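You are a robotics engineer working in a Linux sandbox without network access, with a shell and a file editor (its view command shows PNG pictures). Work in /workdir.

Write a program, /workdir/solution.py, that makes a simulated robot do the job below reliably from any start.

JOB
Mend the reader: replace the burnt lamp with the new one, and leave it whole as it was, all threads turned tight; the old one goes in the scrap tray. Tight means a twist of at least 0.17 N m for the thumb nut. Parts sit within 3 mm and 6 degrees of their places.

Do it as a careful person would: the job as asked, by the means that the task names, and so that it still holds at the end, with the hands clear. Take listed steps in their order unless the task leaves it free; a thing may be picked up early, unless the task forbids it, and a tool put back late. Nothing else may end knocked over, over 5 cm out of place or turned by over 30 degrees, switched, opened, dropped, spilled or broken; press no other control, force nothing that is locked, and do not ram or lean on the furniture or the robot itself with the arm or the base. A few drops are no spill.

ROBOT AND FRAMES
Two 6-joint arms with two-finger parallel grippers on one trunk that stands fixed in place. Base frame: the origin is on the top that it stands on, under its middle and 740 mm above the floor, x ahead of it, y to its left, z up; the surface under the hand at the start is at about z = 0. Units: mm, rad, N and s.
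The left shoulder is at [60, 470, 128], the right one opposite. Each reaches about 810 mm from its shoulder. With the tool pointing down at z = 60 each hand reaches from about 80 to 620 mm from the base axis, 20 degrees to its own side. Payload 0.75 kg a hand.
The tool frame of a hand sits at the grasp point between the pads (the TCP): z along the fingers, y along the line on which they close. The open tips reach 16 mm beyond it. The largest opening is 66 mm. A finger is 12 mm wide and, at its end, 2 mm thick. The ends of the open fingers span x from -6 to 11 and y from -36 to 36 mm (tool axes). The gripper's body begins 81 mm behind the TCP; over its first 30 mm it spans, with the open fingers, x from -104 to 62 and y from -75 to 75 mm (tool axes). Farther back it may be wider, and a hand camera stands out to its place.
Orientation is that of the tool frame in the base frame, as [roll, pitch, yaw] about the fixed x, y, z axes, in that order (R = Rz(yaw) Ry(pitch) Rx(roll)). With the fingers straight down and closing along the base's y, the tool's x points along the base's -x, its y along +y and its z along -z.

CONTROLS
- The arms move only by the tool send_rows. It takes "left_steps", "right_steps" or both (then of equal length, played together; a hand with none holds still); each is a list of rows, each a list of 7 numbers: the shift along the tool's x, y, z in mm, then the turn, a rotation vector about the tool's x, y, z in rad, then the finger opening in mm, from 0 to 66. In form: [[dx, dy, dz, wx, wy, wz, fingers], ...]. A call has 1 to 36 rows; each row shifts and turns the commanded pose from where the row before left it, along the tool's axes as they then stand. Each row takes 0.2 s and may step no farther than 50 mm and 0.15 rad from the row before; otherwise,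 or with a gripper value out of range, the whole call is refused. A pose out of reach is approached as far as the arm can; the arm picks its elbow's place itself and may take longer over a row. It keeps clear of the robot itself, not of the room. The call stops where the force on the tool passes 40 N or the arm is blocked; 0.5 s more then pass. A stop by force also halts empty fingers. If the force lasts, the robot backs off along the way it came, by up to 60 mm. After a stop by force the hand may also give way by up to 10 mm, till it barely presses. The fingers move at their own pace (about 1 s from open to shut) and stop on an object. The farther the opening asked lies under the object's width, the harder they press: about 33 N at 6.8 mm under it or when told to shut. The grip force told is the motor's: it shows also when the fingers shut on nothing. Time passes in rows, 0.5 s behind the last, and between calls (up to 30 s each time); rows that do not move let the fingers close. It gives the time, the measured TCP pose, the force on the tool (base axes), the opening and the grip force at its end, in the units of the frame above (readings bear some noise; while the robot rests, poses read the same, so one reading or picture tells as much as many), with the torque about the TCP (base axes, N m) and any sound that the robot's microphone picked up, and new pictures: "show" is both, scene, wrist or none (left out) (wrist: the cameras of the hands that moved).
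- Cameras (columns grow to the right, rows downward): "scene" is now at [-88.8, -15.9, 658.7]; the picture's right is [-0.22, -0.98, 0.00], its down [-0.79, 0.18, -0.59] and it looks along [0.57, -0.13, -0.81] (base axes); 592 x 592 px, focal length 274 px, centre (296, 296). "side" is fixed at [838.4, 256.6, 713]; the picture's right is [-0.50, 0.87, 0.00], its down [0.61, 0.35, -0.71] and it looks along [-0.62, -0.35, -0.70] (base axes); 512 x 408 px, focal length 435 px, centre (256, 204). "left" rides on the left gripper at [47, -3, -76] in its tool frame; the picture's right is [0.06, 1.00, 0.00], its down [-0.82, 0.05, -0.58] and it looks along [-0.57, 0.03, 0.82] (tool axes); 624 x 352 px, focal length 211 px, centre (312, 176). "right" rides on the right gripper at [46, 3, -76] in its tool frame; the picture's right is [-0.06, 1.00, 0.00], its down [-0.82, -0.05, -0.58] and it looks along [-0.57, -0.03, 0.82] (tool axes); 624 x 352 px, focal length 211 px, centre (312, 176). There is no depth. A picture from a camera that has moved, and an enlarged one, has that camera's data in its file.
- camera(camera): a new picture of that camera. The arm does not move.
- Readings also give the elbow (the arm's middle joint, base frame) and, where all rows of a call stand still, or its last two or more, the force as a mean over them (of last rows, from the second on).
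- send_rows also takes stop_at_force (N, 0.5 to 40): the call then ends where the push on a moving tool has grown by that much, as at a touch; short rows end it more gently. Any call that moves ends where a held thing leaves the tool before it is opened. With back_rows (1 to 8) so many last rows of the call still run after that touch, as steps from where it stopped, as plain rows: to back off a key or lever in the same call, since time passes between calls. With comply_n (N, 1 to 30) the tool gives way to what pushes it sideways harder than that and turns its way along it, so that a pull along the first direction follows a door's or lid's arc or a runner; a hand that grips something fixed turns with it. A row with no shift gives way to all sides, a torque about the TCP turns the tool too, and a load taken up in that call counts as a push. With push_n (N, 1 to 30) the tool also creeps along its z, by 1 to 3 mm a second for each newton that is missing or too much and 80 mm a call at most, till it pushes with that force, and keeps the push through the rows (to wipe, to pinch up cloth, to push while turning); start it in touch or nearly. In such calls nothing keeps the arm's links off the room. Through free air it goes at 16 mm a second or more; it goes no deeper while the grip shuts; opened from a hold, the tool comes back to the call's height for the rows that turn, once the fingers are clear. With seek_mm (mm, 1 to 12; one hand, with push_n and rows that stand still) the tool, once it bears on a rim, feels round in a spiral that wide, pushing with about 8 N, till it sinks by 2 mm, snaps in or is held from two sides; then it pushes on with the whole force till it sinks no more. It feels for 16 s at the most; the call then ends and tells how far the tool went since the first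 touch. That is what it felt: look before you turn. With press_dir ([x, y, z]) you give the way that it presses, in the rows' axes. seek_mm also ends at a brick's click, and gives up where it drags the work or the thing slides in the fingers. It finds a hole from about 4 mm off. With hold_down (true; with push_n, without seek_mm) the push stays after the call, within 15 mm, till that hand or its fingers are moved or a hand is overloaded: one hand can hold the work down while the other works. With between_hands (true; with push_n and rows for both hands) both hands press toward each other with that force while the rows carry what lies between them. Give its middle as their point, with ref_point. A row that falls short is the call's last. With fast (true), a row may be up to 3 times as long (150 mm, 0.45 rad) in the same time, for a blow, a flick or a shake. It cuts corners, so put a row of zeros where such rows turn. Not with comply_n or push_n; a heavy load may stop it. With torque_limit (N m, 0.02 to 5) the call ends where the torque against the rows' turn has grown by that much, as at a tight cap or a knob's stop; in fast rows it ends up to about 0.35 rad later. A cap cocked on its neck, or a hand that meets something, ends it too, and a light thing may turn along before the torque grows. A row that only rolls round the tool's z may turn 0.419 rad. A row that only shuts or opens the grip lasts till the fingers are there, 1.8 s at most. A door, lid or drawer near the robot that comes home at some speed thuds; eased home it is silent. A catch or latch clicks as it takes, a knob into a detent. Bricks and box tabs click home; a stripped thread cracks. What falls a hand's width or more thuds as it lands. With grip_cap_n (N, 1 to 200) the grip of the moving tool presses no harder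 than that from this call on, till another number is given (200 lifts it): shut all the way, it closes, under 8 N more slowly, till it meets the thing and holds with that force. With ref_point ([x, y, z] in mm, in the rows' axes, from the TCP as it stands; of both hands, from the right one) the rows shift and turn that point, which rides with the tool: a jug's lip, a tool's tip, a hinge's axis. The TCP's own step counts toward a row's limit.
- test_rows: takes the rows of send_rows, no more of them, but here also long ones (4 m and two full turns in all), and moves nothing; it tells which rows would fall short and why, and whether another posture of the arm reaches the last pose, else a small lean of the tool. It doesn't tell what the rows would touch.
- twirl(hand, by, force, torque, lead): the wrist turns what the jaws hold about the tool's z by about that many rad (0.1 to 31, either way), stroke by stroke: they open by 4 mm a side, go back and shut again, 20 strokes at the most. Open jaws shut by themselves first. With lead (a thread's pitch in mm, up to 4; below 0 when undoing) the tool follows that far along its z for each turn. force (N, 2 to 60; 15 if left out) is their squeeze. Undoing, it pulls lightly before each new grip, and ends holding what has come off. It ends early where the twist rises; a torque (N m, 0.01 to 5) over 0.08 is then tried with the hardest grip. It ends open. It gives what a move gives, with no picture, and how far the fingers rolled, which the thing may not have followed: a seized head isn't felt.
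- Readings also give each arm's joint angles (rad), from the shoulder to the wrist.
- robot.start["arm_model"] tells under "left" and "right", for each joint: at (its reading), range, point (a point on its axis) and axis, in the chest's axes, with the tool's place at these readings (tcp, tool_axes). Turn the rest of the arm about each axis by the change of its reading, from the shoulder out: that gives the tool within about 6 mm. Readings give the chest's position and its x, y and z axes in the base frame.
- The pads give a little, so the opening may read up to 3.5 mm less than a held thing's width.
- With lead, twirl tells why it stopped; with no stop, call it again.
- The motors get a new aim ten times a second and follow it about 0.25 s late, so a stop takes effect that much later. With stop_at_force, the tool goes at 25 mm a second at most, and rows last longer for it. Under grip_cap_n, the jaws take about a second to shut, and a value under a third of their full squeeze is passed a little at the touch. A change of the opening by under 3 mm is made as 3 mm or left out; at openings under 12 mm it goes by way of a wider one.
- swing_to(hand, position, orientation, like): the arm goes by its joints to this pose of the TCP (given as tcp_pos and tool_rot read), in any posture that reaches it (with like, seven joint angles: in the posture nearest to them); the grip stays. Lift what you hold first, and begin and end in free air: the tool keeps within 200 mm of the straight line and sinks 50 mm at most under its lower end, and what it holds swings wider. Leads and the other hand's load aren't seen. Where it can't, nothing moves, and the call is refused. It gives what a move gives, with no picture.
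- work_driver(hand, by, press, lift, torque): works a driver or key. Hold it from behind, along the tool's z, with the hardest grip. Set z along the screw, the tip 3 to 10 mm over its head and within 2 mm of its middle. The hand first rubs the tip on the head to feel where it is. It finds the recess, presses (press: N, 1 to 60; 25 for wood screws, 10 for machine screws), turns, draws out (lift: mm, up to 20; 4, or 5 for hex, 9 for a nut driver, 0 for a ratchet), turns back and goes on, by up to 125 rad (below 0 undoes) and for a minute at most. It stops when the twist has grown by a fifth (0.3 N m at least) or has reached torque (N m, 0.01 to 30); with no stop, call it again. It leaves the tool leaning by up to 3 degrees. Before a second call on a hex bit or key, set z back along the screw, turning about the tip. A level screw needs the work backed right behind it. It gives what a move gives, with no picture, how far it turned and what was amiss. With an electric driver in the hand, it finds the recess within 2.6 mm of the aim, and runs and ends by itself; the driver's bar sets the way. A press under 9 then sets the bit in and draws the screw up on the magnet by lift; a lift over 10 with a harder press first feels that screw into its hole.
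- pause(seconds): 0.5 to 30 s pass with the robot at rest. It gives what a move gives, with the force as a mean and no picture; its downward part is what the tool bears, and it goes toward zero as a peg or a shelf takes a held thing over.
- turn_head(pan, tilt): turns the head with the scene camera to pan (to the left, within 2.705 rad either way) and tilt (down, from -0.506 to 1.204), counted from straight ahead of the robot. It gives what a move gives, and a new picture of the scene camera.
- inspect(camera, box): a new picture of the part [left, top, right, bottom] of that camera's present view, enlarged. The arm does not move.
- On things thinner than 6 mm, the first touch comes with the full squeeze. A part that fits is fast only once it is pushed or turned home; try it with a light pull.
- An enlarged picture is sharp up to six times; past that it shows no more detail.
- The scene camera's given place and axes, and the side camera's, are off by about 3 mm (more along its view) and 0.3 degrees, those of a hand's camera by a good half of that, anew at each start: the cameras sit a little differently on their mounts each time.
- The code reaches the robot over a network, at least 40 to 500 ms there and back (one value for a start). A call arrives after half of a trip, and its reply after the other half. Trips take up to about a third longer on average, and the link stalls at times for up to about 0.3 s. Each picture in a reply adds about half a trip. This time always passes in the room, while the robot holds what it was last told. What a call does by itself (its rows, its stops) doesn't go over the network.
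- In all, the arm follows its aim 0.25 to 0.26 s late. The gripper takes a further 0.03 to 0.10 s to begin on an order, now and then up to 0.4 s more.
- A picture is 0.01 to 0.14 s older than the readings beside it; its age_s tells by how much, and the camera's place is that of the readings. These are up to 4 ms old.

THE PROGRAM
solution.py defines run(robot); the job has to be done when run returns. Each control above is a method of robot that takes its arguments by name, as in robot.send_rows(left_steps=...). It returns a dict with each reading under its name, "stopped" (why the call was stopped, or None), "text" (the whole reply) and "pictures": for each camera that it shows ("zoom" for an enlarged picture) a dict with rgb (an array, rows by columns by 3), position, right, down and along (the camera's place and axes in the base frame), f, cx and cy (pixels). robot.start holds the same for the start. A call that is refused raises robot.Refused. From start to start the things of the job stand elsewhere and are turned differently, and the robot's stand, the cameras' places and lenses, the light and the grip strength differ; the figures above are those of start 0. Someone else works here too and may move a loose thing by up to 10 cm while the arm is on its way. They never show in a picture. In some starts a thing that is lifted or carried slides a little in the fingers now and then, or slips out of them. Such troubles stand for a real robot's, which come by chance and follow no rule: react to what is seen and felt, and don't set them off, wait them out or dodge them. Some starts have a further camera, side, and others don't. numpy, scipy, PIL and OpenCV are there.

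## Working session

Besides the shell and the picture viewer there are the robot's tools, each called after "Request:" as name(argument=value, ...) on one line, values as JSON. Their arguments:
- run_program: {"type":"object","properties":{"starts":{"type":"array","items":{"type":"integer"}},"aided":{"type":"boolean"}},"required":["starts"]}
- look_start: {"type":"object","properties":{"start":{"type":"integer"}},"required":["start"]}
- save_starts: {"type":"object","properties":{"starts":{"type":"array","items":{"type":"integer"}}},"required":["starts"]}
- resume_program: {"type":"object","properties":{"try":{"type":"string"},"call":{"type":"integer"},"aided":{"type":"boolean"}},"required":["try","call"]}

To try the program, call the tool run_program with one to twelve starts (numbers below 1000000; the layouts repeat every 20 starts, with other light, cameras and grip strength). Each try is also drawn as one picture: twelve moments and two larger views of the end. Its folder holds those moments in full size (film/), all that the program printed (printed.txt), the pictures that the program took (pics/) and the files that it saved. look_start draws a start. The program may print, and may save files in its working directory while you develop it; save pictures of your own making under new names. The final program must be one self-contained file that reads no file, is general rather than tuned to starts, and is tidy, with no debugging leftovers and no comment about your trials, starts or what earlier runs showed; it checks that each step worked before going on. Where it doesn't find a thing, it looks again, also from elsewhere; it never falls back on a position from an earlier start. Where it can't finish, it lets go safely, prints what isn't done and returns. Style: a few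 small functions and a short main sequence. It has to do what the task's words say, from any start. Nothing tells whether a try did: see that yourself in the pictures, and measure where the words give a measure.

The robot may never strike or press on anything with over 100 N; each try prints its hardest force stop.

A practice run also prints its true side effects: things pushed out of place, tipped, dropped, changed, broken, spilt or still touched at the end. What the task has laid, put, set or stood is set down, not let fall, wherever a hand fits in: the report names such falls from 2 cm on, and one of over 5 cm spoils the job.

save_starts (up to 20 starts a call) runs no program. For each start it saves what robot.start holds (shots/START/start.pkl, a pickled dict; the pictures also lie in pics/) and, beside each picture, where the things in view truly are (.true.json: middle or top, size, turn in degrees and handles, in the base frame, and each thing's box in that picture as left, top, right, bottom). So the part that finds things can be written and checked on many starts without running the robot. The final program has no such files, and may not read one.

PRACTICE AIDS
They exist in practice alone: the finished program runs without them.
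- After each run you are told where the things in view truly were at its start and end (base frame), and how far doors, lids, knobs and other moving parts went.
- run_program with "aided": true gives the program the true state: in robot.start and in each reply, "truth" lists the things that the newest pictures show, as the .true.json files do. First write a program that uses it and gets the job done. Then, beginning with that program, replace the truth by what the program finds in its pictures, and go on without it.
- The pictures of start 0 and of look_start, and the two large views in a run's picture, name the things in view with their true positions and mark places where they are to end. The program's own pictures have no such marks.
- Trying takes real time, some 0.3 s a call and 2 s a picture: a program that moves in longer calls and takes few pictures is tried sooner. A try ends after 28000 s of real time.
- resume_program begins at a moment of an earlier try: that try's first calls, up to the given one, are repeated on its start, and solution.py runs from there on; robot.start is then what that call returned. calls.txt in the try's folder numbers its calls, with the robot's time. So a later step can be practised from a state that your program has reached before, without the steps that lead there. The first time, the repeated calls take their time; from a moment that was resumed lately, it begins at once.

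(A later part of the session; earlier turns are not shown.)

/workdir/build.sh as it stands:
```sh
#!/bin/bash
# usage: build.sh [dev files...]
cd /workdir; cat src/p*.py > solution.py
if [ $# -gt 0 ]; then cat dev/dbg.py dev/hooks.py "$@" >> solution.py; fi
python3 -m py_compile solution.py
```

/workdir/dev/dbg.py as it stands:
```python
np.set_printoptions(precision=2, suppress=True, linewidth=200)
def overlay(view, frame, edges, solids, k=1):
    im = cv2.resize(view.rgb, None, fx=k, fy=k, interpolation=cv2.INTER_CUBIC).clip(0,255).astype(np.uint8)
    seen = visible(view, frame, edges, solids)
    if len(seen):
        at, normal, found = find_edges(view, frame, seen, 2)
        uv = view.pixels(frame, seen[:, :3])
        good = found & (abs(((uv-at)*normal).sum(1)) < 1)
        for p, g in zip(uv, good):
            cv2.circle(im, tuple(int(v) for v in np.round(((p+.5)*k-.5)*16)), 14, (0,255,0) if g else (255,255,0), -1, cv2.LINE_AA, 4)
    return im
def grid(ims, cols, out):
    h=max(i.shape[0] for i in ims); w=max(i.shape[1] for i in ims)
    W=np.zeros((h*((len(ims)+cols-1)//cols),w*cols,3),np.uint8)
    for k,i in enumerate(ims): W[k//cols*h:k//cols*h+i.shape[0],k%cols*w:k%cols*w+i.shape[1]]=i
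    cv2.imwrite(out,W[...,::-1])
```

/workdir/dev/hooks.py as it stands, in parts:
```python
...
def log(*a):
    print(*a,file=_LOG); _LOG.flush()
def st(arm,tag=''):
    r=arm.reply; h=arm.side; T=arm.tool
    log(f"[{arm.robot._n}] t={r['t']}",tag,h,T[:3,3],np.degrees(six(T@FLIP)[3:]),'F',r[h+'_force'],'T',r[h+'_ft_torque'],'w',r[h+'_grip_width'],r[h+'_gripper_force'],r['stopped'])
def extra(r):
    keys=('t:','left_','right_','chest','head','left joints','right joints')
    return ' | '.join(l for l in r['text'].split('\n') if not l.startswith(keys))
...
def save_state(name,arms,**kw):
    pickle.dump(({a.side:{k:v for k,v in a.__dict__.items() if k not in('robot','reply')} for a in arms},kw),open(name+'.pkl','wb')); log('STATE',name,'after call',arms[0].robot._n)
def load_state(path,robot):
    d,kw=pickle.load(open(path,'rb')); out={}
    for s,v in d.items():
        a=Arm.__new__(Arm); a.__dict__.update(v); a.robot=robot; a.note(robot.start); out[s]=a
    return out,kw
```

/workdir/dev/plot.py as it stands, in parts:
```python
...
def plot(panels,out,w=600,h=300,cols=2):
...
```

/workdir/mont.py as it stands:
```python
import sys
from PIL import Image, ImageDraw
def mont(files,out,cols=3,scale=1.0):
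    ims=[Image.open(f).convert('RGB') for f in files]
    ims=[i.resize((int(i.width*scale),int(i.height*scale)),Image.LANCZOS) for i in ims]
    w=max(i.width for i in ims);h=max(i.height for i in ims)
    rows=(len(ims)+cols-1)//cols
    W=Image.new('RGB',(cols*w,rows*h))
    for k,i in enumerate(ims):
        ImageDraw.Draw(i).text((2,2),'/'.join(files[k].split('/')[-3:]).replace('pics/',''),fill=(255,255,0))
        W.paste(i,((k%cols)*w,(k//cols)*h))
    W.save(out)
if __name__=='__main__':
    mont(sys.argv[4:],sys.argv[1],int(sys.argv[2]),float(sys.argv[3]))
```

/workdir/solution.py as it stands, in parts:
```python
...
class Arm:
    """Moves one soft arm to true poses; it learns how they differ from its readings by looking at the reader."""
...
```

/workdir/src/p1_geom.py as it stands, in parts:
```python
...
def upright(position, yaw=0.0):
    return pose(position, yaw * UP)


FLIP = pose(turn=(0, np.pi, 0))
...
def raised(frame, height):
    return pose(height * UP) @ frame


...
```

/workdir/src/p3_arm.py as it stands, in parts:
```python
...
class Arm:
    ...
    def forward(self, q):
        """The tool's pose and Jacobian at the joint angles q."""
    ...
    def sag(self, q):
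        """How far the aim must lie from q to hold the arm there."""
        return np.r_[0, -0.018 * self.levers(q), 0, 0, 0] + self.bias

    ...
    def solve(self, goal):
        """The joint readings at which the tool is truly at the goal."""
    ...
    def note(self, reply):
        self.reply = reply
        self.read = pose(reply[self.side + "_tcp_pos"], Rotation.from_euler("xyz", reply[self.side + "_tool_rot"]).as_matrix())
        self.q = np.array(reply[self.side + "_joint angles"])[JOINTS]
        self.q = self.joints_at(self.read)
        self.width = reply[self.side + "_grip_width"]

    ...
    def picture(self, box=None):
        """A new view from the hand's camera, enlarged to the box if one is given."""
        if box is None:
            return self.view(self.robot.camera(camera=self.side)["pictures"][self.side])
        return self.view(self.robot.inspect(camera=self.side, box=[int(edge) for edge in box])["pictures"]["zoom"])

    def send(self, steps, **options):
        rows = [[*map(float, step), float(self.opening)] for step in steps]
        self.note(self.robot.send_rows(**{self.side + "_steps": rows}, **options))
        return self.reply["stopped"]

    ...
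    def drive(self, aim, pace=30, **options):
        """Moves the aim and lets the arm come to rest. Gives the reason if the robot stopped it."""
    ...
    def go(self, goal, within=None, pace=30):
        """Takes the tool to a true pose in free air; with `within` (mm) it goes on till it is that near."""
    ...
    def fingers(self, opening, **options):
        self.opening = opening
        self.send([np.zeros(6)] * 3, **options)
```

```bash
cd /workdir && cat runs/008_start0/log.txt; ls runs/008_start0/pics
```

```text
[1] t=43.7 start left [283.23 147.25 107.5 ] [0.13 0.33 0.24] F [-3.9, 5.3, -1.1] T [-0.08, -0.08, -0.01] w 40.0 0.0 None
[ 0.98  0.2   1.74 -0.07  1.23  0.93] [ 0.98  0.19  1.72 -0.07  1.23  0.93]
[2] t=46.7 back left [284.2  147.18 107.76] [  0.65  -0.22 141.23] F [-3.3, 3.4, -0.7] T [0.03, -0.01, 0.08] w 35.9 0.0 None
[ 0.98  0.2   1.73 -0.07  1.23 -2.89]
[3] t=48.4 shut left [284.26 145.89 107.72] [  0.42   0.19 141.26] F [-2.4, 0.0, 0.3] T [0.24, -0.07, 0.08] w 23.1 32.7 None
[4] t=52.3 turned left [283.45 145.45 108.04] [  0.54   0.33 113.09] F [-2.3, 3.2, 0.0] T [-0.17, 0.11, -0.12] w 23.4 32.7 None

([283.0, 147.0, 96.0], -117.0, 0, [89.0, 104.0])
[7] t=54.1 up left [283.44 145.44 108.16] [  0.57   0.38 113.1 ] F [-3.1, 3.3, -3.2] T [-0.09, 0.03, -0.13] w 23.4 32.3 None
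[8] t=55.6 open left [284.08 146.37 108.48] [  0.72   0.02 113.07] F [-4.4, 4.4, -0.8] T [-0.14, 0.0, -0.07] w 36.4 0.1 None
([283.0, 147.0, 96.0], -117.0, 0, [89.0, 104.0])
[10] t=60.0 back left [285.31 146.04 108.33] [  0.29  -0.22 141.53] F [-1.2, 0.0, 0.7] T [0.01, -0.04, 0.08] w 36.4 0.1 None
[ 0.98  0.21  1.73 -0.07  1.23 -2.89]
[11] t=61.6 shut left [284.92 145.32 108.58] [  0.35   0.06 141.13] F [-1.0, -0.3, -0.5] T [-0.2, 0.08, -0.01] w 23.1 33.1 None
[12] t=65.5 turned left [283.86 144.68 108.98] [  0.26   0.45 112.81] F [-2.3, 1.5, -0.8] T [-0.27, 0.09, -0.14] w 23.1 32.9 None

([283.0, 147.0, 97.0], -145.0, 0, [90.0, 105.0])
[15] t=67.2 up left [283.96 144.68 108.88] [  0.31   0.49 113.1 ] F [-1.4, 2.8, -1.3] T [-0.2, 0.01, -0.11] w 23.1 32.4 None
[16] t=68.8 open left [284.1  145.61 108.78] [  0.49   0.04 113.07] F [-0.8, 2.5, -0.7] T [-0.09, 0.01, -0.08] w 36.1 0.0 None
([283.0, 147.0, 97.0], -145.0, 0, [90.0, 105.0])
[18] t=73.0 back left [285.53 145.81 108.98] [  0.21  -0.04 141.53] F [-0.4, -0.3, 0.0] T [0.04, -0.09, 0.09] w 36.1 0.0 None
[ 0.98  0.21  1.73 -0.07  1.23 -2.89]
[19] t=74.5 shut left [284.76 145.55 108.84] [  0.43   0.26 141.02] F [-2.1, -0.4, 0.9] T [0.07, -0.19, 0.12] w 23.1 32.8 None
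[20] t=78.5 turned left [283.73 144.87 109.47] [  0.36   0.36 112.63] F [-0.5, 0.8, 0.1] T [-0.12, -0.02, -0.18] w 23.1 32.9 None

([283.0, 147.0, 98.0], -174.0, 0, [91.0, 106.0])
[23] t=80.2 up left [283.71 144.88 109.45] [  0.44   0.33 113.08] F [0.5, 0.1, -2.6] T [-0.2, 0.08, -0.13] w 23.1 33.3 None
[24] t=81.8 open left [284.06 146.18 109.38] [  0.6   -0.05 113.13] F [-0.1, 0.2, -1.1] T [-0.13, 0.0, -0.11] w 36.1 0.1 None
([283.0, 147.0, 98.0], -174.0, 0, [91.0, 106.0])
[26] t=86.0 back left [285.09 146.2  109.58] [  0.5   -0.15 141.8 ] F [-0.4, -0.5, -0.7] T [0.02, 0.07, 0.12] w 36.1 0.1 None
[ 0.98  0.21  1.72 -0.07  1.24 -2.88]
[27] t=87.6 shut left [284.91 145.41 109.72] [  0.4    0.05 141.51] F [0.5, -1.6, 0.0] T [0.05, 0.04, 0.08] w 23.1 32.8 None
[28] t=91.5 turned left [283.7  144.88 110.14] [  0.48   0.29 112.84] F [-0.3, -0.9, 1.5] T [-0.09, 0.21, -0.12] w 23.1 33.4 None

([283.0, 147.0, 99.0], 157.0, 0, [92.0, 107.0])
[31] t=93.3 up left [283.69 144.89 110.14] [  0.5    0.29 113.07] F [-1.4, 0.8, -0.5] T [-0.21, 0.07, -0.13] w 23.1 32.7 None
[32] t=94.8 open left [283.83 146.3  110.25] [  0.76  -0.15 113.04] F [-1.3, 2.7, -1.4] T [-0.12, 0.03, -0.09] w 36.1 0.0 None
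([283.0, 147.0, 99.0], 157.0, 0, [92.0, 107.0])
[34] t=99.0 back left [285.17 145.82 110.47] [  0.46  -0.13 141.38] F [-0.8, 0.1, -0.7] T [-0.09, -0.01, 0.13] w 36.1 0.1 None
[ 0.98  0.21  1.72 -0.07  1.24 -2.89]
[35] t=100.6 shut left [284.49 145.58 110.43] [  0.7    0.09 141.2 ] F [-2.6, 1.9, -0.1] T [-0.03, -0.12, 0.02] w 23.1 32.7 None
[36] t=104.5 turned left [283.69 144.99 110.96] [  0.55   0.41 112.94] F [-2.1, 1.9, 0.2] T [-0.19, -0.11, -0.15] w 23.1 32.5 None

([283.0, 147.0, 100.0], 128.0, 0, [93.0, 108.0])
[39] t=106.2 up left [283.7  144.99 110.96] [  0.56   0.41 113.05] F [-2.3, 1.4, 0.1] T [-0.1, -0.2, -0.14] w 23.1 32.8 None
[40] t=107.7 open left [284.01 146.48 111.08] [  0.85   0.02 112.92] F [-2.1, 2.0, -1.9] T [-0.11, 0.03, -0.12] w 36.1 0.1 None
([283.0, 147.0, 100.0], 128.0, 0, [93.0, 108.0])
[42] t=111.9 back left [284.33 146.28 111.5 ] [  0.86  -0.11 141.35] F [-2.1, 1.1, 0.2] T [0.03, 0.0, 0.1] w 36.1 0.1 None
[ 0.98  0.2   1.72 -0.07  1.25 -2.89]
[43] t=113.4 shut left [284.24 145.97 111.53] [  0.91   0.02 141.35] F [-0.6, 0.7, 0.1] T [0.0, 0.04, 0.03] w 23.1 33.0 None
[44] t=117.3 turned left [283.65 145.95 111.95] [  0.78   0.25 112.92] F [-0.5, 0.5, 1.6] T [0.0, 0.21, -0.14] w 23.1 32.7 None

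([283.0, 147.0, 101.0], 98.0, 0, [93.0, 108.0])
[47] t=119.2 up left [283.54 145.94 111.95] [  0.78   0.24 112.92] F [0.1, -0.6, 0.2] T [0.03, 0.11, -0.04] w 23.1 33.3 None
[48] t=120.8 open left [284.47 146.44 111.86] [  0.79   0.25 113.09] F [-0.7, 1.0, -0.7] T [-0.05, -0.05, -0.04] w 36.1 0.1 None
([283.0, 147.0, 101.0], 98.0, 0, [93.0, 108.0])
[50] t=125.0 back left [284.91 147.17 112.27] [  0.93  -0.3  141.22] F [-2.4, 2.6, -2.5] T [-0.03, -0.12, 0.08] w 36.1 0.1 None
[ 0.98  0.2   1.72 -0.07  1.25 -2.9 ]
[51] t=126.5 shut left [283.93 146.24 112.24] [  0.89  -0.05 141.12] F [-1.5, 1.0, -0.2] T [-0.09, -0.02, 0.06] w 23.1 32.8 None
[52] t=130.4 turned left [283.75 145.84 112.75] [  0.68   0.18 113.09] F [-1.9, 2.3, -1.2] T [-0.09, 0.0, -0.07] w 23.1 33.2 None

([283.0, 147.0, 102.0], 69.0, 2, [94.0, 110.0])
[55] t=132.2 up left [283.72 145.86 113.03] [  0.85   0.22 113.19] F [-2.3, 2.6, 0.1] T [-0.05, -0.06, -0.11] w 23.1 33.2 None
[56] t=133.7 open left [283.72 145.95 113.14] [  0.86   0.22 113.19] F [-1.6, 0.5, -1.0] T [-0.06, -0.02, -0.06] w 36.1 0.0 None
([283.0, 147.0, 101.0], 69.0, 0, [94.0, 109.0])
041_zoom.json
041_zoom.png
042_zoom.json
042_zoom.png
045_zoom.json
045_zoom.png
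051_zoom.json
051_zoom.png
052_zoom.json
052_zoom.png
055_zoom.json
055_zoom.png
061_zoom.json
061_zoom.png
062_zoom.json
062_zoom.png
065_zoom.json
065_zoom.png
071_zoom.json
071_zoom.png
072_zoom.json
072_zoom.png
075_zoom.json
075_zoom.png
081_zoom.json
081_zoom.png
082_zoom.json
082_zoom.png
085_zoom.json
085_zoom.png
090_zoom.json
090_zoom.png
091_zoom.json
091_zoom.png
095_zoom.json
095_zoom.png
100_zoom.json
100_zoom.png
101_zoom.json
101_zoom.png
105_zoom.json
105_zoom.png
```

```bash
cd /workdir && tail -3 runs/008_start0/calls.txt; cat > dev/e7.py <<'EOF'
ZOOM=(208,110,416,227)
def hand(p,yaw=0): return upright(p,yaw)@FLIP
def nut(robot):
    r=robot.inspect(camera='side',box=[300,190,380,260]); log([ (t['centre'],t['yaw'],t['tilt'],t['foot_top_z']) for t in r['truth'] if t['name']=='thumb nut'][0])
def roll(A,to,step=0.41,**k):
    d=to-A.aim[5]; n=int(np.ceil(abs(d)/step))
    A.aim=A.aim.copy(); A.aim[5]=to
    s=A.send([[0,0,0,0,0,-d/n]]*n+[np.zeros(6)],**k)
    if s: A.aim[5]=A.q[5]
    return s
def run(robot):
    A,kw=load_state('/workdir/runs/007_start0/s1.pkl',robot); L=A['left']; c=kw['c']
    L.opening=36
    L.aim=L.q+L.sag(L.q)
    r=robot.swing_to(hand='left',position=list(L.forward(L.aim)[0][:3,3]),orientation=list(Rotation.from_matrix(L.forward(L.aim)[0][:3,:3]).as_euler('xyz')),like=robot.start['left_joint angles']); L.note(r)
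    st(L,'start'); log(L.q,L.aim)
    roll(L,0.9); L.go(hand(c+[-47,47,114]),0.7)
    L.fingers(0); st(L,'shut'); nut(robot); L.picture(ZOOM)
    L.go(hand(c+[-47,47,135]),1); st(L,'up'); nut(robot); L.picture(ZOOM); L.picture()
    L.go(hand(c+[-47,47,125]),0.6); st(L,'up'); nut(robot); L.picture(ZOOM)
    save_state('s1',[L],c=c)
    L.drive(L.solve(hand(c+[-47,47,111]))+L.sag(L.q),pace=3); st(L,'down'); nut(robot)
    roll(L,-2.9); st(L,'turned'); nut(robot)
    robot.send_rows(left_steps=[[0,0,0,0,0,0,0]],grip_cap_n=10)
    for i in range(8):
        L.fingers(32); roll(L,2.9); L.send([[0,0,0.9,0,0,0]]); L.fingers(0); st(L,'shut')
        s=roll(L,-2.9,torque_limit=0.1); st(L,'turned'); log(extra(L.reply)); nut(robot)
        if s: break
    save_state('s2',[L],c=c)
EOF
./build.sh dev/e7.py
```

```text
81 132.2 s send_rows
82 133.7 s send_rows
83 134.0 s inspect
```

Request:
resume_program(try="008_start0", call=83, aided=true)

```text
start 0: the program ran to its end; ended at 194 s after 42 calls; force stops 0; side effects: none; picture: runs/009_start0/film.png
truly, at the start (base frame, mm): new lamp middle [137.0, -154.0, 6.0], turned 14.0 degrees; reader cover middle [330.0, 100.0, 81.0], turned -90.0 degrees; thumb nut middle [283.0, 147.0, 95.0], turned -90.0 degrees; thumb nut middle [377.0, 147.0, 95.0], turned -90.0 degrees; thumb nut middle [283.0, 53.0, 95.0], turned -90.0 degrees; thumb nut middle [377.0, 53.0, 95.0], turned -90.0 degrees; scrap top [420.0, -160.0, 4.0], turned -90.0 degrees; scrap tray middle [420.0, -160.0, 15.0], turned -90.0 degrees; leaflet middle [599.0, 60.0, 133.0], turned -92.0 degrees
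truly, at the end (base frame, mm): new lamp middle [137.0, -154.0, 6.0], turned 14.0 degrees; reader cover middle [330.0, 100.0, 81.0], turned -90.0 degrees; thumb nut middle [349.0, 159.0, 100.0], turned -148.0 degrees; thumb nut middle [377.0, 147.0, 95.0], turned -90.0 degrees; thumb nut middle [283.0, 53.0, 95.0], turned -90.0 degrees; thumb nut middle [377.0, 53.0, 95.0], turned -90.0 degrees; scrap top [420.0, -160.0, 4.0], turned -90.0 degrees; leaflet middle [599.0, 60.0, 133.0], turned -92.0 degrees; scrap tray middle [420.0, -160.0, 15.0], turned -90.0 degrees
```

```bash
cd /workdir; cat runs/009_start0/log.txt; ls runs/009_start0/pics | grep png
```

```text
[2] t=135.0 start left [283.79 146.64 113.21] [  1.08   0.06 113.17] F [-2.9, 2.4, -2.4] T [-0.09, -0.04, 0.07] w 36.1 0.1 None
[ 0.98  0.2   1.72 -0.07  1.26  2.89] [ 0.98  0.19  1.7  -0.06  1.26  2.89]
[6] go left [283. 147. 114.] 0.7 tries 3 miss [ 0.08 -0.63 -0.1 ] [0.15 0.21 0.09] bias [ 2.93  0.73 -4.39  2.46  1.69  0.07]
[7] t=143.0 shut left [282.79 146.95 114.49] [-0.16 -0.22 -0.21] F [-3.5, 5.3, 0.5] T [-0.04, -0.04, 0.01] w 23.4 33.3 None
([283.0, 147.0, 102.0], 71.0, 0, [94.0, 109.0])
[13] go left [283. 147. 135.] 1 tries 4 miss [-0.16 -0.15 -0.4 ] [ 0.24 -0.04 -0.14] bias [-2.22  2.37 -2.38  0.61 -0.35  0.57]
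[13] t=149.7 up left [283.16 147.15 135.4 ] [-0.24  0.04  0.14] F [-1.7, 1.9, 0.7] T [0.06, 0.02, 0.01] w 23.4 32.8 None
([284.0, 147.0, 123.0], 72.0, 0, [115.0, 130.0])
[30] go left [283. 147. 125.] 0.6 tries 14 miss [-0.22 -1.    0.14] [-0.07 -0.33 -0.25] bias [ 1.57 -1.34 -2.4   1.58  1.64  0.57]
[30] t=171.9 up left [283.22 148.   124.86] [0.07 0.33 0.25] F [-3.4, 5.2, -1.1] T [-0.07, 0.0, -0.09] w 23.1 33.3 None
([283.0, 148.0, 112.0], 72.0, 0, [105.0, 120.0])
STATE s1 after call 32
[33] t=174.7 down left [285.05 145.64 118.8 ] [-0.67 -0.18  0.25] F [0.9, -0.2, 3.6] T [0.04, 0.03, 0.07] w 23.1 32.9 None
([285.0, 145.0, 106.0], 72.0, 1, [98.0, 114.0])
[35] t=177.9 turned left [283.48 144.   118.36] [ -0.74   0.7  140.86] F [-0.4, -1.4, 4.6] T [0.02, 0.08, 0.14] w 23.1 32.9 None
([284.0, 144.0, 106.0], -147.0, 1, [98.0, 113.0])
[41] t=189.5 shut left [283.63 145.28 115.25] [ -0.6    0.42 112.96] F [0.2, -2.0, 2.6] T [-0.01, 0.04, 0.02] w 5.5 10.3 None
[42] t=193.8 turned left [278.83 150.29 114.96] [  0.41   0.94 -53.72] F [1.3, -2.3, 1.7] T [0.1, 0.06, -0.11] w 0.0 25.7 stopped in row 8 (left hand): the held thing left the tool; the commanded pose is now the measured one
stopped in row 8 (left hand): the held thing left the tool; the commanded pose is now the measured one
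([349.0, 159.0, 100.0], -148.0, 87, [84.0, 116.0])
STATE s2 after call 43
107_zoom.png
115_zoom.png
116_zoom.png
122_zoom.png
123_zoom.png
124_left.png
141_zoom.png
142_zoom.png
145_zoom.png
147_zoom.png
155_zoom.png
```

```bash
cd /workdir && sed -n 108,120p runs/009_start0/calls.txt; cd runs/009_start0/pics; python3 /workdir/mont.py /workdir/pics/m.png 2 1 116_zoom.png 123_zoom.png 124_left.png 142_zoom.png 141_zoom.png 145_zoom.png
```

```text
108 165.8 s send_rows
109 167.3 s send_rows
110 168.9 s send_rows
111 170.4 s send_rows
112 171.9 s send_rows
113 172.1 s inspect
114 172.4 s inspect
115 174.7 s send_rows
116 174.9 s inspect
117 177.9 s send_rows
118 178.1 s inspect
119 179.7 s send_rows
120 181.2 s send_rows
```

View /workdir/pics/m.png

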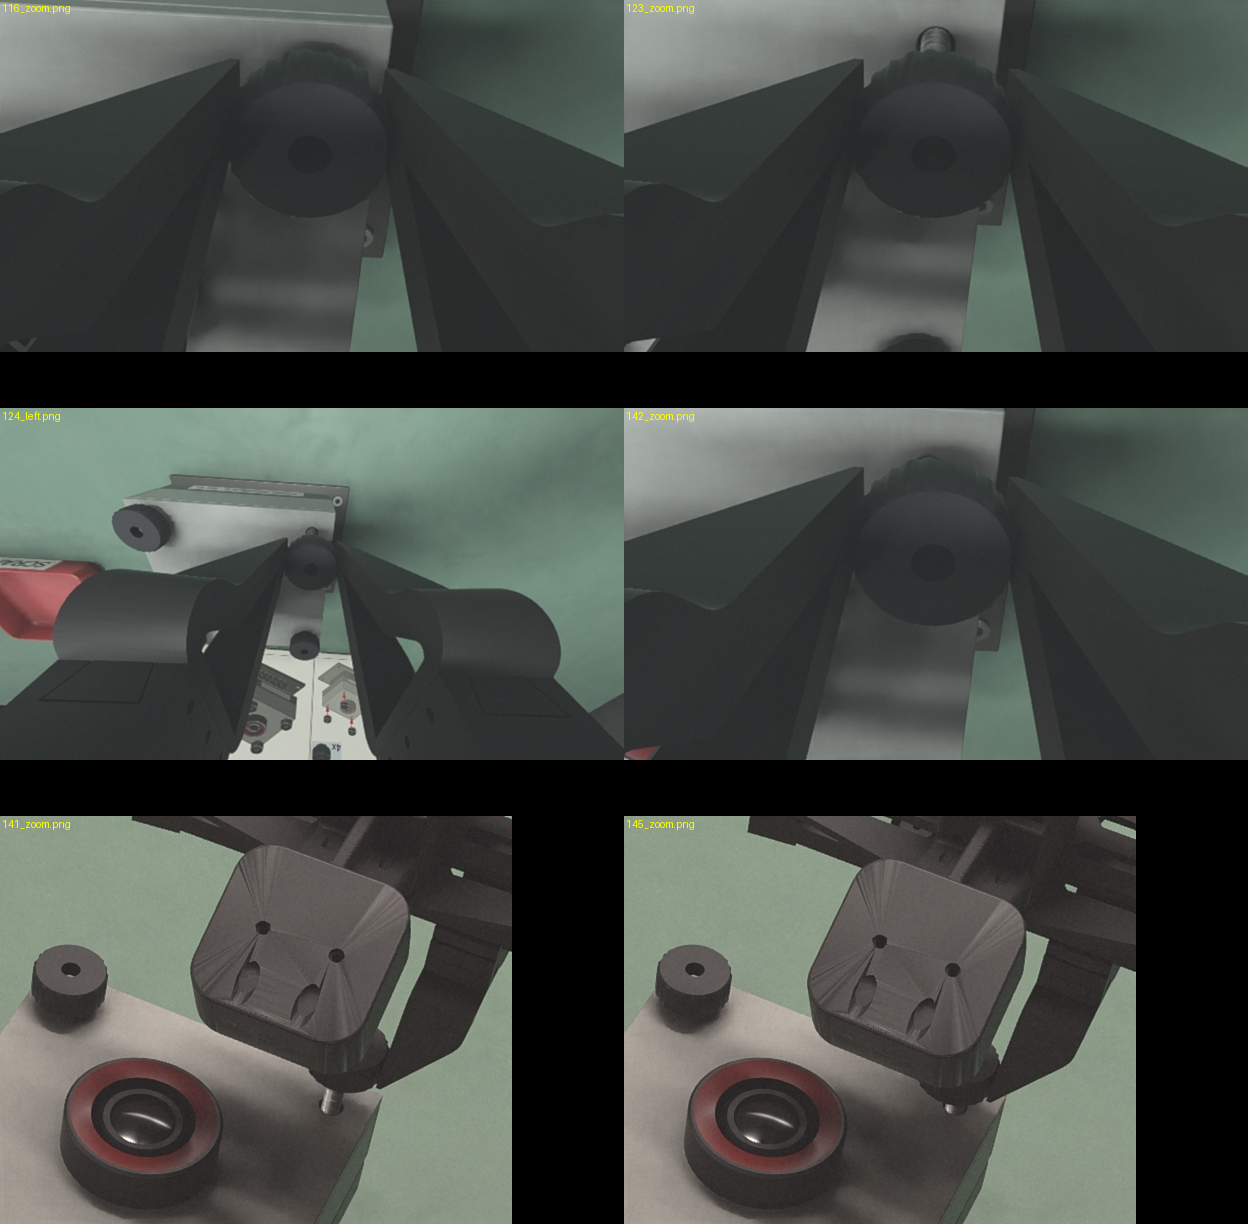

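```bash
cd /workdir && cat > dev/e8.py <<'EOF'
ZOOM=(208,110,416,227)
def hand(p,yaw=0): return upright(p,yaw)@FLIP
def nut(robot):
    r=robot.inspect(camera='side',box=[300,190,380,260]); log([ (t['centre'],t['yaw'],t['tilt'],t['foot_top_z']) for t in r['truth'] if t['name']=='thumb nut'][0])
def roll(A,to,step=0.41,**k):
    d=to-A.aim[5]; n=int(np.ceil(abs(d)/step))
    A.aim=A.aim.copy(); A.aim[5]=to
    s=A.send([[0,0,0,0,0,-d/n]]*n+[np.zeros(6)],**k)
    if s: A.aim[5]=A.q[5]
    return s
def sync(L,robot):
    L.aim=L.q+L.sag(L.q); T=L.forward(L.aim)[0]
    r=robot.swing_to(hand=L.side,position=list(T[:3,3]),orientation=list(Rotation.from_matrix(T[:3,:3]).as_euler('xyz')),like=L.reply[L.side+'_joint angles']); L.note(r)
def run(robot):
    A,kw=load_state('/workdir/runs/009_start0/s1.pkl',robot); L=A['left']; c=kw['c']
    for off,seek in (([0,0],3),([1.5,0],3),([0,-2],3),([2,2],4),([-2,1],4),([0,0],2)):
        L.go(hand(c+[-47+off[0],47+off[1],124]),1); st(L,'over')
        L.send([np.zeros(6)]*2,push_n=6,seek_mm=seek); st(L,'seek'); log(extra(L.reply)); nut(robot)
        sync(L,robot); st(L,'sync')
        L.go(raised(L.tool,12))
EOF
./build.sh dev/e8.py
```

```text
(no output)
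```

Request:
resume_program(try="009_start0", call=114, aided=true)

```text
start 0: the program ran to its end; ended at 303 s after 34 calls; force stops 0; side effects: cr nut0 is still touched; picture: runs/010_start0/film.png
truly, at the start (base frame, mm): new lamp middle [137.0, -154.0, 6.0], turned 14.0 degrees; reader cover middle [330.0, 100.0, 81.0], turned -90.0 degrees; thumb nut middle [283.0, 147.0, 95.0], turned -90.0 degrees; thumb nut middle [377.0, 147.0, 95.0], turned -90.0 degrees; thumb nut middle [283.0, 53.0, 95.0], turned -90.0 degrees; thumb nut middle [377.0, 53.0, 95.0], turned -90.0 degrees; scrap top [420.0, -160.0, 4.0], turned -90.0 degrees; scrap tray middle [420.0, -160.0, 15.0], turned -90.0 degrees; leaflet middle [599.0, 60.0, 133.0], turned -92.0 degrees
truly, at the end (base frame, mm): new lamp middle [137.0, -154.0, 6.0], turned 14.0 degrees; diffuser ring middle [330.0, 100.0, 76.0], turned -90.0 degrees; reader cover middle [330.0, 100.0, 81.0], turned -90.0 degrees; thumb nut middle [283.0, 147.0, 113.0], turned 73.0 degrees; thumb nut middle [377.0, 147.0, 95.0], turned -90.0 degrees; thumb nut middle [283.0, 53.0, 95.0], turned -90.0 degrees; thumb nut middle [377.0, 53.0, 95.0], turned -90.0 degrees; scrap top [420.0, -160.0, 4.0], turned -90.0 degrees; leaflet middle [599.0, 60.0, 133.0], turned -92.0 degrees; scrap tray middle [420.0, -160.0, 15.0], turned -90.0 degrees
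```

```bash
cd /workdir; cat runs/010_start0/log.txt
```

```text
[4] go left [283. 147. 124.] 1 tries 3 miss [ 0.8  -0.17  0.3 ] [-0.06  0.06  0.11] bias [ 0.96 -2.27  1.21  2.39 -0.1   0.57]
[4] t=177.1 over left [282.2  147.17 123.7 ] [ 0.06 -0.06 -0.11] F [3.9, -7.5, -0.1] T [0.05, 0.09, 0.06] w 23.1 32.8 None
[5] t=195.6 seek left [282.48 147.39 112.8 ] [-2.56 -1.33  0.42] F [4.8, -5.4, 7.5] T [-0.11, 0.08, -0.29] w 23.4 32.8 None
the left tool went since the first touch: [-0.2, 0.3, -1.5]
([283.0, 147.0, 101.0], 73.0, 0, [94.0, 109.0])
[7] t=196.9 sync left [282.37 147.29 112.79] [-2.57 -1.34  0.3 ] F [-0.1, -0.3, -2.6] T [-0.11, -0.03, -0.15] w 23.4 32.8 None
[8] go left [282.37 147.29 124.79] None tries 1 miss [ 0.18 -0.23  0.29] [-0.19 -0.04  0.03] bias [ 0.96 -3.06  1.73  2.39 -1.71  0.57]
[10] go left [284.5 147.  124. ] 1 tries 2 miss [ 0.05  0.86 -0.06] [ 0.16 -0.05 -0.17] bias [-0.13 -4.79  4.34  1.05 -0.15 -1.1 ]
[10] t=201.4 over left [284.45 146.14 124.06] [-0.16  0.05  0.17] F [2.9, -5.3, -0.2] T [-0.03, -0.02, 0.07] w 23.4 33.3 None
[11] t=219.8 seek left [282.76 147.35 112.57] [-1.47 -0.1  -0.17] F [-5.7, 3.1, 7.6] T [-0.25, -0.07, -0.24] w 23.1 32.5 None
the left tool went since the first touch: [-1.9, 1.2, -4.0]
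([283.0, 147.0, 101.0], 73.0, 0, [94.0, 109.0])
[13] t=221.0 sync left [282.87 147.33 112.38] [-1.47 -0.09 -0.16] F [2.3, -3.0, 1.1] T [0.04, 0.04, 0.01] w 23.1 32.9 None
[14] go left [282.87 147.33 124.38] None tries 1 miss [ 0.85 -0.71  0.99] [-0.2  -0.1   0.03] bias [-0.13 -4.79  2.28  1.05 -0.38 -1.52]
[16] go left [283. 145. 124.] 1 tries 2 miss [-0.54 -0.06 -1.18] [ 0.28 -0.01  0.07] bias [ 2.55 -0.83 -0.56 -0.97  1.33  1.87]
[16] t=225.6 over left [283.54 145.06 125.18] [-0.28  0.01 -0.07] F [-4.2, 6.3, -0.3] T [0.08, 0.01, 0.07] w 23.1 32.8 None
[17] t=243.1 seek left [289.86 140.6  112.65] [-2.29 -1.2  -0.55] F [1.5, -3.1, 1.5] T [0.04, 0.13, 0.02] w 23.1 32.6 stopped in row 2 (left hand): it sank and bears again, or is held from two sides; the commanded pose is now the measured one
the left tool went since the first touch: [4.1, -1.2, -3.7] | stopped in row 2 (left hand): it sank and bears again, or is held from two sides; the commanded pose is now the measured one
([290.0, 140.0, 102.0], 72.0, 1, [94.0, 110.0])
[19] t=244.3 sync left [289.85 140.52 112.75] [-2.29 -1.21 -0.56] F [-0.1, -0.3, -1.2] T [-0.07, -0.06, -0.06] w 23.1 32.9 None
[20] go left [289.85 140.52 124.75] None tries 1 miss [-0.16  0.4   0.88] [-0.15 -0.15  0.03] bias [ 2.55 -3.46  1.34 -0.97 -0.1   1.87]
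[21] go left [285. 149. 124.] 1 tries 1 miss [0.27 0.07 0.31] [-0.11  0.1   0.1 ] bias [ 1.42 -3.68  0.98  0.58  0.13  1.38]
[21] t=247.3 over left [284.73 148.93 123.69] [ 0.11 -0.1  -0.1 ] F [5.5, -6.9, 0.2] T [-0.03, 0.07, -0.06] w 23.1 33.0 None
[22] t=262.1 seek left [282.35 147.2  112.22] [-2.05 -1.74  0.5 ] F [0.5, -1.9, 1.2] T [0.18, 0.04, 0.02] w 23.1 33.4 stopped in row 2 (left hand): it sank and bears again, or is held from two sides; the commanded pose is now the measured one
the left tool went since the first touch: [-2.3, -1.9, -4.3] | stopped in row 2 (left hand): it sank and bears again, or is held from two sides; the commanded pose is now the measured one
([283.0, 147.0, 101.0], 73.0, 0, [94.0, 109.0])
[24] t=263.4 sync left [282.35 147.2  112.22] [-2.05 -1.74  0.5 ] F [0.9, -0.1, -5.3] T [0.04, -0.03, -0.01] w 23.1 32.5 None
[25] go left [282.35 147.2  124.22] None tries 1 miss [-0.48  0.69 -1.37] [ 0.32  0.17 -0.07] bias [ 1.42 -2.15  1.67  0.58  1.63  1.38]
[26] go left [281. 148. 124.] 1 tries 1 miss [ 0.53 -0.11 -0.25] [ 0.04 -0.01 -0.01] bias [ 1.42 -1.11  0.73  0.28  1.79  1.01]
[26] t=266.4 over left [280.47 148.11 124.25] [-0.04  0.01  0.01] F [-4.2, 5.7, 0.2] T [-0.01, -0.1, 0.02] w 23.1 33.1 None
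[27] t=277.1 seek left [282.65 147.07 111.91] [ 0.1   0.22 -0.27] F [1.5, -2.3, 3.8] T [-0.05, 0.03, -0.02] w 23.1 33.2 stopped in row 2 (left hand): it sank and bears again, or is held from two sides; the commanded pose is now the measured one
the left tool went since the first touch: [-0.1, 1.7, -3.5] | stopped in row 2 (left hand): it sank and bears again, or is held from two sides; the commanded pose is now the measured one
([283.0, 147.0, 101.0], 72.0, 0, [94.0, 109.0])
[29] t=278.4 sync left [282.65 147.08 111.9 ] [ 0.09  0.21 -0.27] F [0.6, -2.3, -1.0] T [-0.07, 0.0, 0.0] w 23.1 32.7 None
[30] go left [282.65 147.08 123.9 ] None tries 1 miss [ 0.23 -0.13  0.67] [-0.15 -0.1  -0.02] bias [ 1.42 -2.26  0.91  0.28  0.85  1.01]
[31] go left [283. 147. 124.] 1 tries 1 miss [-0.   -0.75  0.42] [-0.18  0.01 -0.17] bias [ 1.42 -2.31  0.09  1.45  0.19 -1.08]
[31] t=281.4 over left [283.   147.75 123.58] [ 0.18 -0.01  0.17] F [4.2, -5.0, -1.1] T [-0.1, 0.02, -0.08] w 23.1 33.2 None
[32] t=299.8 seek left [282.46 146.89 111.36] [-0.3  -0.58  0.36] F [1.2, -2.7, 10.0] T [0.29, 0.2, -0.28] w 23.1 33.4 None
the left tool went since the first touch: [-0.9, -0.1, -3.1]
([283.0, 147.0, 101.0], 73.0, 0, [94.0, 109.0])
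[34] t=301.0 sync left [282.46 146.89 111.35] [-0.3  -0.58  0.43] F [0.7, -0.3, -2.5] T [-0.02, 0.01, -0.05] w 23.1 33.1 None
[35] go left [282.46 146.89 123.35] None tries 1 miss [ 0.12 -0.48  0.84] [-0.05 -0.15 -0.09] bias [ 1.42 -2.75 -1.06  1.45  0.49 -1.08]
```

```bash
cd /workdir && cat dev/e4.py dev/plot.py; ls runs/006_start0 runs/005_start0 pics
```

```text
def run(robot):
    h='left'; m=robot.start['arm_model'][h]
    r = robot.send_rows(right_steps=[[10,-30,-5,0,0,0,66]]*7)
    P=T4(DOWN,[280,130,160])
    r=robot.send_rows(left_steps=rows_between(*pose(robot.start,h),P[:3,3],DOWN,66))
    q0=ik(m,P,joints(m,r,h)); qc=[q0]; log=[]
    def to(q,tag,n=2,k=1):
        rows=[row(fk(m,qc[0]+(q-qc[0])*i/k)[0],fk(m,qc[0]+(q-qc[0])*(i+1)/k)[0],66) for i in range(k)]
        r=robot.send_rows(left_steps=rows+[[0,0,0,0,0,0,66]]*n); qc[0]=q
        log.append((tag,q-q0,joints(m,r,h)-q0,r['left_mean force'],r['left_ft_torque']))
    d=np.array([1,0,0,0,0,0.])
    for a in (-.03,0): to(q0+a*d,'big')
    for a in range(1,41): to(q0+a*d*0.0005,'fine')
    for a in range(6): to(qc[0],'still')
    d=np.array([0,1,0,0,0,0.])
    for a in (-.04,0): to(q0+a*d,'big')
    for a in range(1,41): to(q0+a*d*0.0005,'fine')
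    for i in range(4):
        for a in (-.04,0): to(q0+a*np.array([1,1,-1,1,1,1.]),'slow',4,8)
    pickle.dump(log,open('data.pkl','wb'))
import numpy as np, cv2
def plot(panels,out,w=600,h=300,cols=2):
    ims=[]
    col=[(0,0,255),(0,160,0),(255,0,0),(0,160,200),(200,0,200),(160,160,0),(0,0,0)]
    for title,Y in panels:
        Y=np.array(Y,float); Y=Y.reshape(len(Y),-1); im=np.full((h,w,3),255,np.uint8); lo,hi=np.nanmin(Y),np.nanmax(Y)+1e-9
        f=lambda y:int(h-15-(y-lo)/(hi-lo)*(h-35))
        st=10**np.floor(np.log10((hi-lo)/2))
        st*= 1 if (hi-lo)/st<10 else 2
        for g in np.arange(np.ceil(lo/st),hi/st)*st: cv2.line(im,(30,f(g)),(w,f(g)),(220,220,220)); cv2.putText(im,f'{g:g}',(0,f(g)+4),0,.35,(0,0,0))
        for k in range(Y.shape[1]):
            p=np.array([(35+int(i*(w-40)/max(1,len(Y)-1)),f(y)) for i,y in enumerate(Y[:,k])])
            cv2.polylines(im,[p],False,col[k%7],1,cv2.LINE_AA)
            for a in p: cv2.circle(im,tuple(int(v) for v in a),1,col[k%7],-1)
        cv2.putText(im,title,(40,12),0,.45,(0,0,0)); ims.append(im)
    while len(ims)%cols: ims.append(ims[0]*0)
    cv2.imwrite(out,np.vstack([np.hstack(ims[i:i+cols]) for i in range(0,len(ims),cols)]))
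pics:
m.png

runs/005_start0:
calls.txt
data.pkl
film
film.png
pics
printed.txt
solution.py

runs/006_start0:
calls.txt
data.pkl
film
film.png
pics
printed.txt
solution.py
```

```bash
cd /workdir && cat > /tmp/a.py <<'EOF'
import pickle,numpy as np,sys
sys.path.insert(0,'dev')
from plot import plot
P=[]
for s in (0,5):
    d=pickle.load(open(f'runs/006_start{s}/data.pkl','rb'))
    P.append(('aim',[x[1]*1000 for x in d])); P.append(('q',[np.clip(x[2]*1000,-10,30) for x in d])); P.append(('F',[x[3] for x in d]))
plot(P,'pics/m.png',w=620,h=330,cols=3)
EOF
python3 /tmp/a.py
```

```text
(no output)
```

View /workdir/pics/m.png

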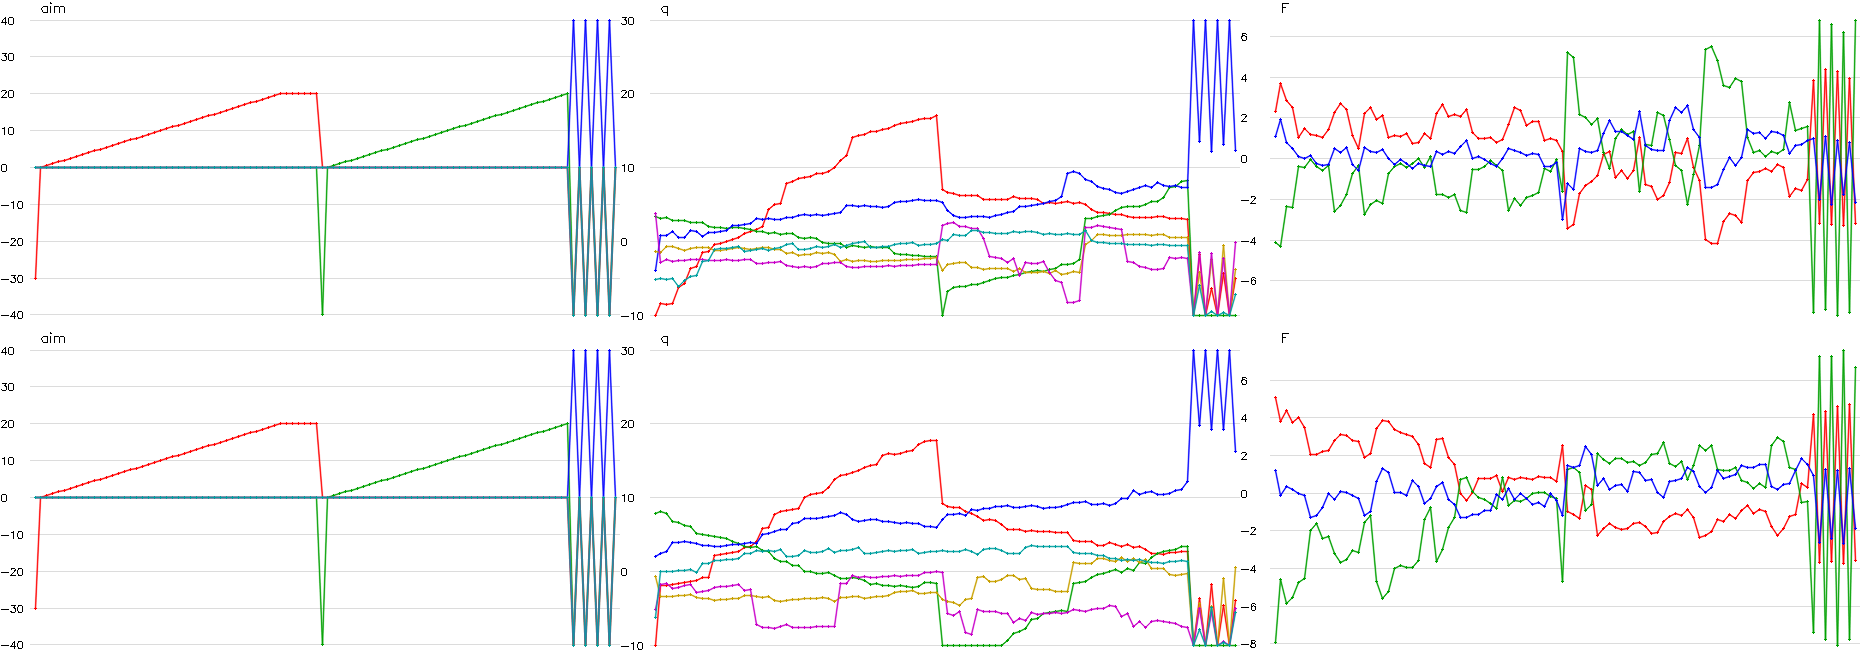

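```bash
cd /workdir && ./build.sh && cat > /tmp/a.py <<'EOF'
import pickle,numpy as np,sys,types
sys.path.insert(0,'dev'); sys.path.insert(0,'.')
from plot import plot
from solution import *
np.set_printoptions(precision=3,suppress=True,linewidth=200)
P=[]
for s in (0,5):
    rb=types.SimpleNamespace(start=pickle.load(open(f'shots/{s}/start.pkl','rb')))
    A=Arm(rb,'left'); q0=A.solve(upright([280,130,160])@FLIP)
    d=pickle.load(open(f'runs/006_start{s}/data.pkl','rb'))
    X=[];Y=[]
    for tag,a,q,F,T in d:
        J=A.forward(q0+q)[1].copy(); J[:3]/=1000
        X.append(a-q); Y.append(J.T@np.r_[F,T])
    X=np.array(X);Y=np.array(Y)
    for j in range(6):
        print(j,np.polyfit(X[:,j],Y[:,j],1),np.corrcoef(X[:,j],Y[:,j])[0,1], np.abs(Y[:,j]).max())
    K=np.array([43,265,227,78,37,10.4])
    P.append(('tau',Y)); P.append(('aim err',(Y/K-X)[:,:3]*1000)); P.append(('aim err',(Y/K-X)[:,3:]*1000))
plot(P,'pics/m.png',w=620,h=330,cols=3)
EOF
python3 /tmp/a.py
```

```text
0 [-35.826  -0.066] -0.8578307920319697 0.4322977107457431
1 [-22.856  -0.002] -0.445127421713605 1.1928213465136503
2 [-224.067   -1.149] -0.6361474750587661 2.4692035146130564
3 [-15.711  -0.017] -0.2687626476458549 0.2973318398268092
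4 [-76.436   0.146] -0.2638608228635161 1.6806833975689857
5 [-12.285  -0.005] -0.4580672191535012 0.13988302274057818
0 [-41.268  -0.07 ] -0.8843739376793732 0.36763194826431367
1 [-27.141   0.102] -0.6287660646534212 0.8984886514210989
2 [-257.83    -2.192] -0.8147446677558952 2.874400624380863
3 [-30.531   0.029] -0.6540563080251931 0.30796906490385095
4 [78.971 -0.506] 0.2776417247018471 1.83237917214994
5 [-12.294  -0.023] -0.46982292206115 0.13945772807441656
```

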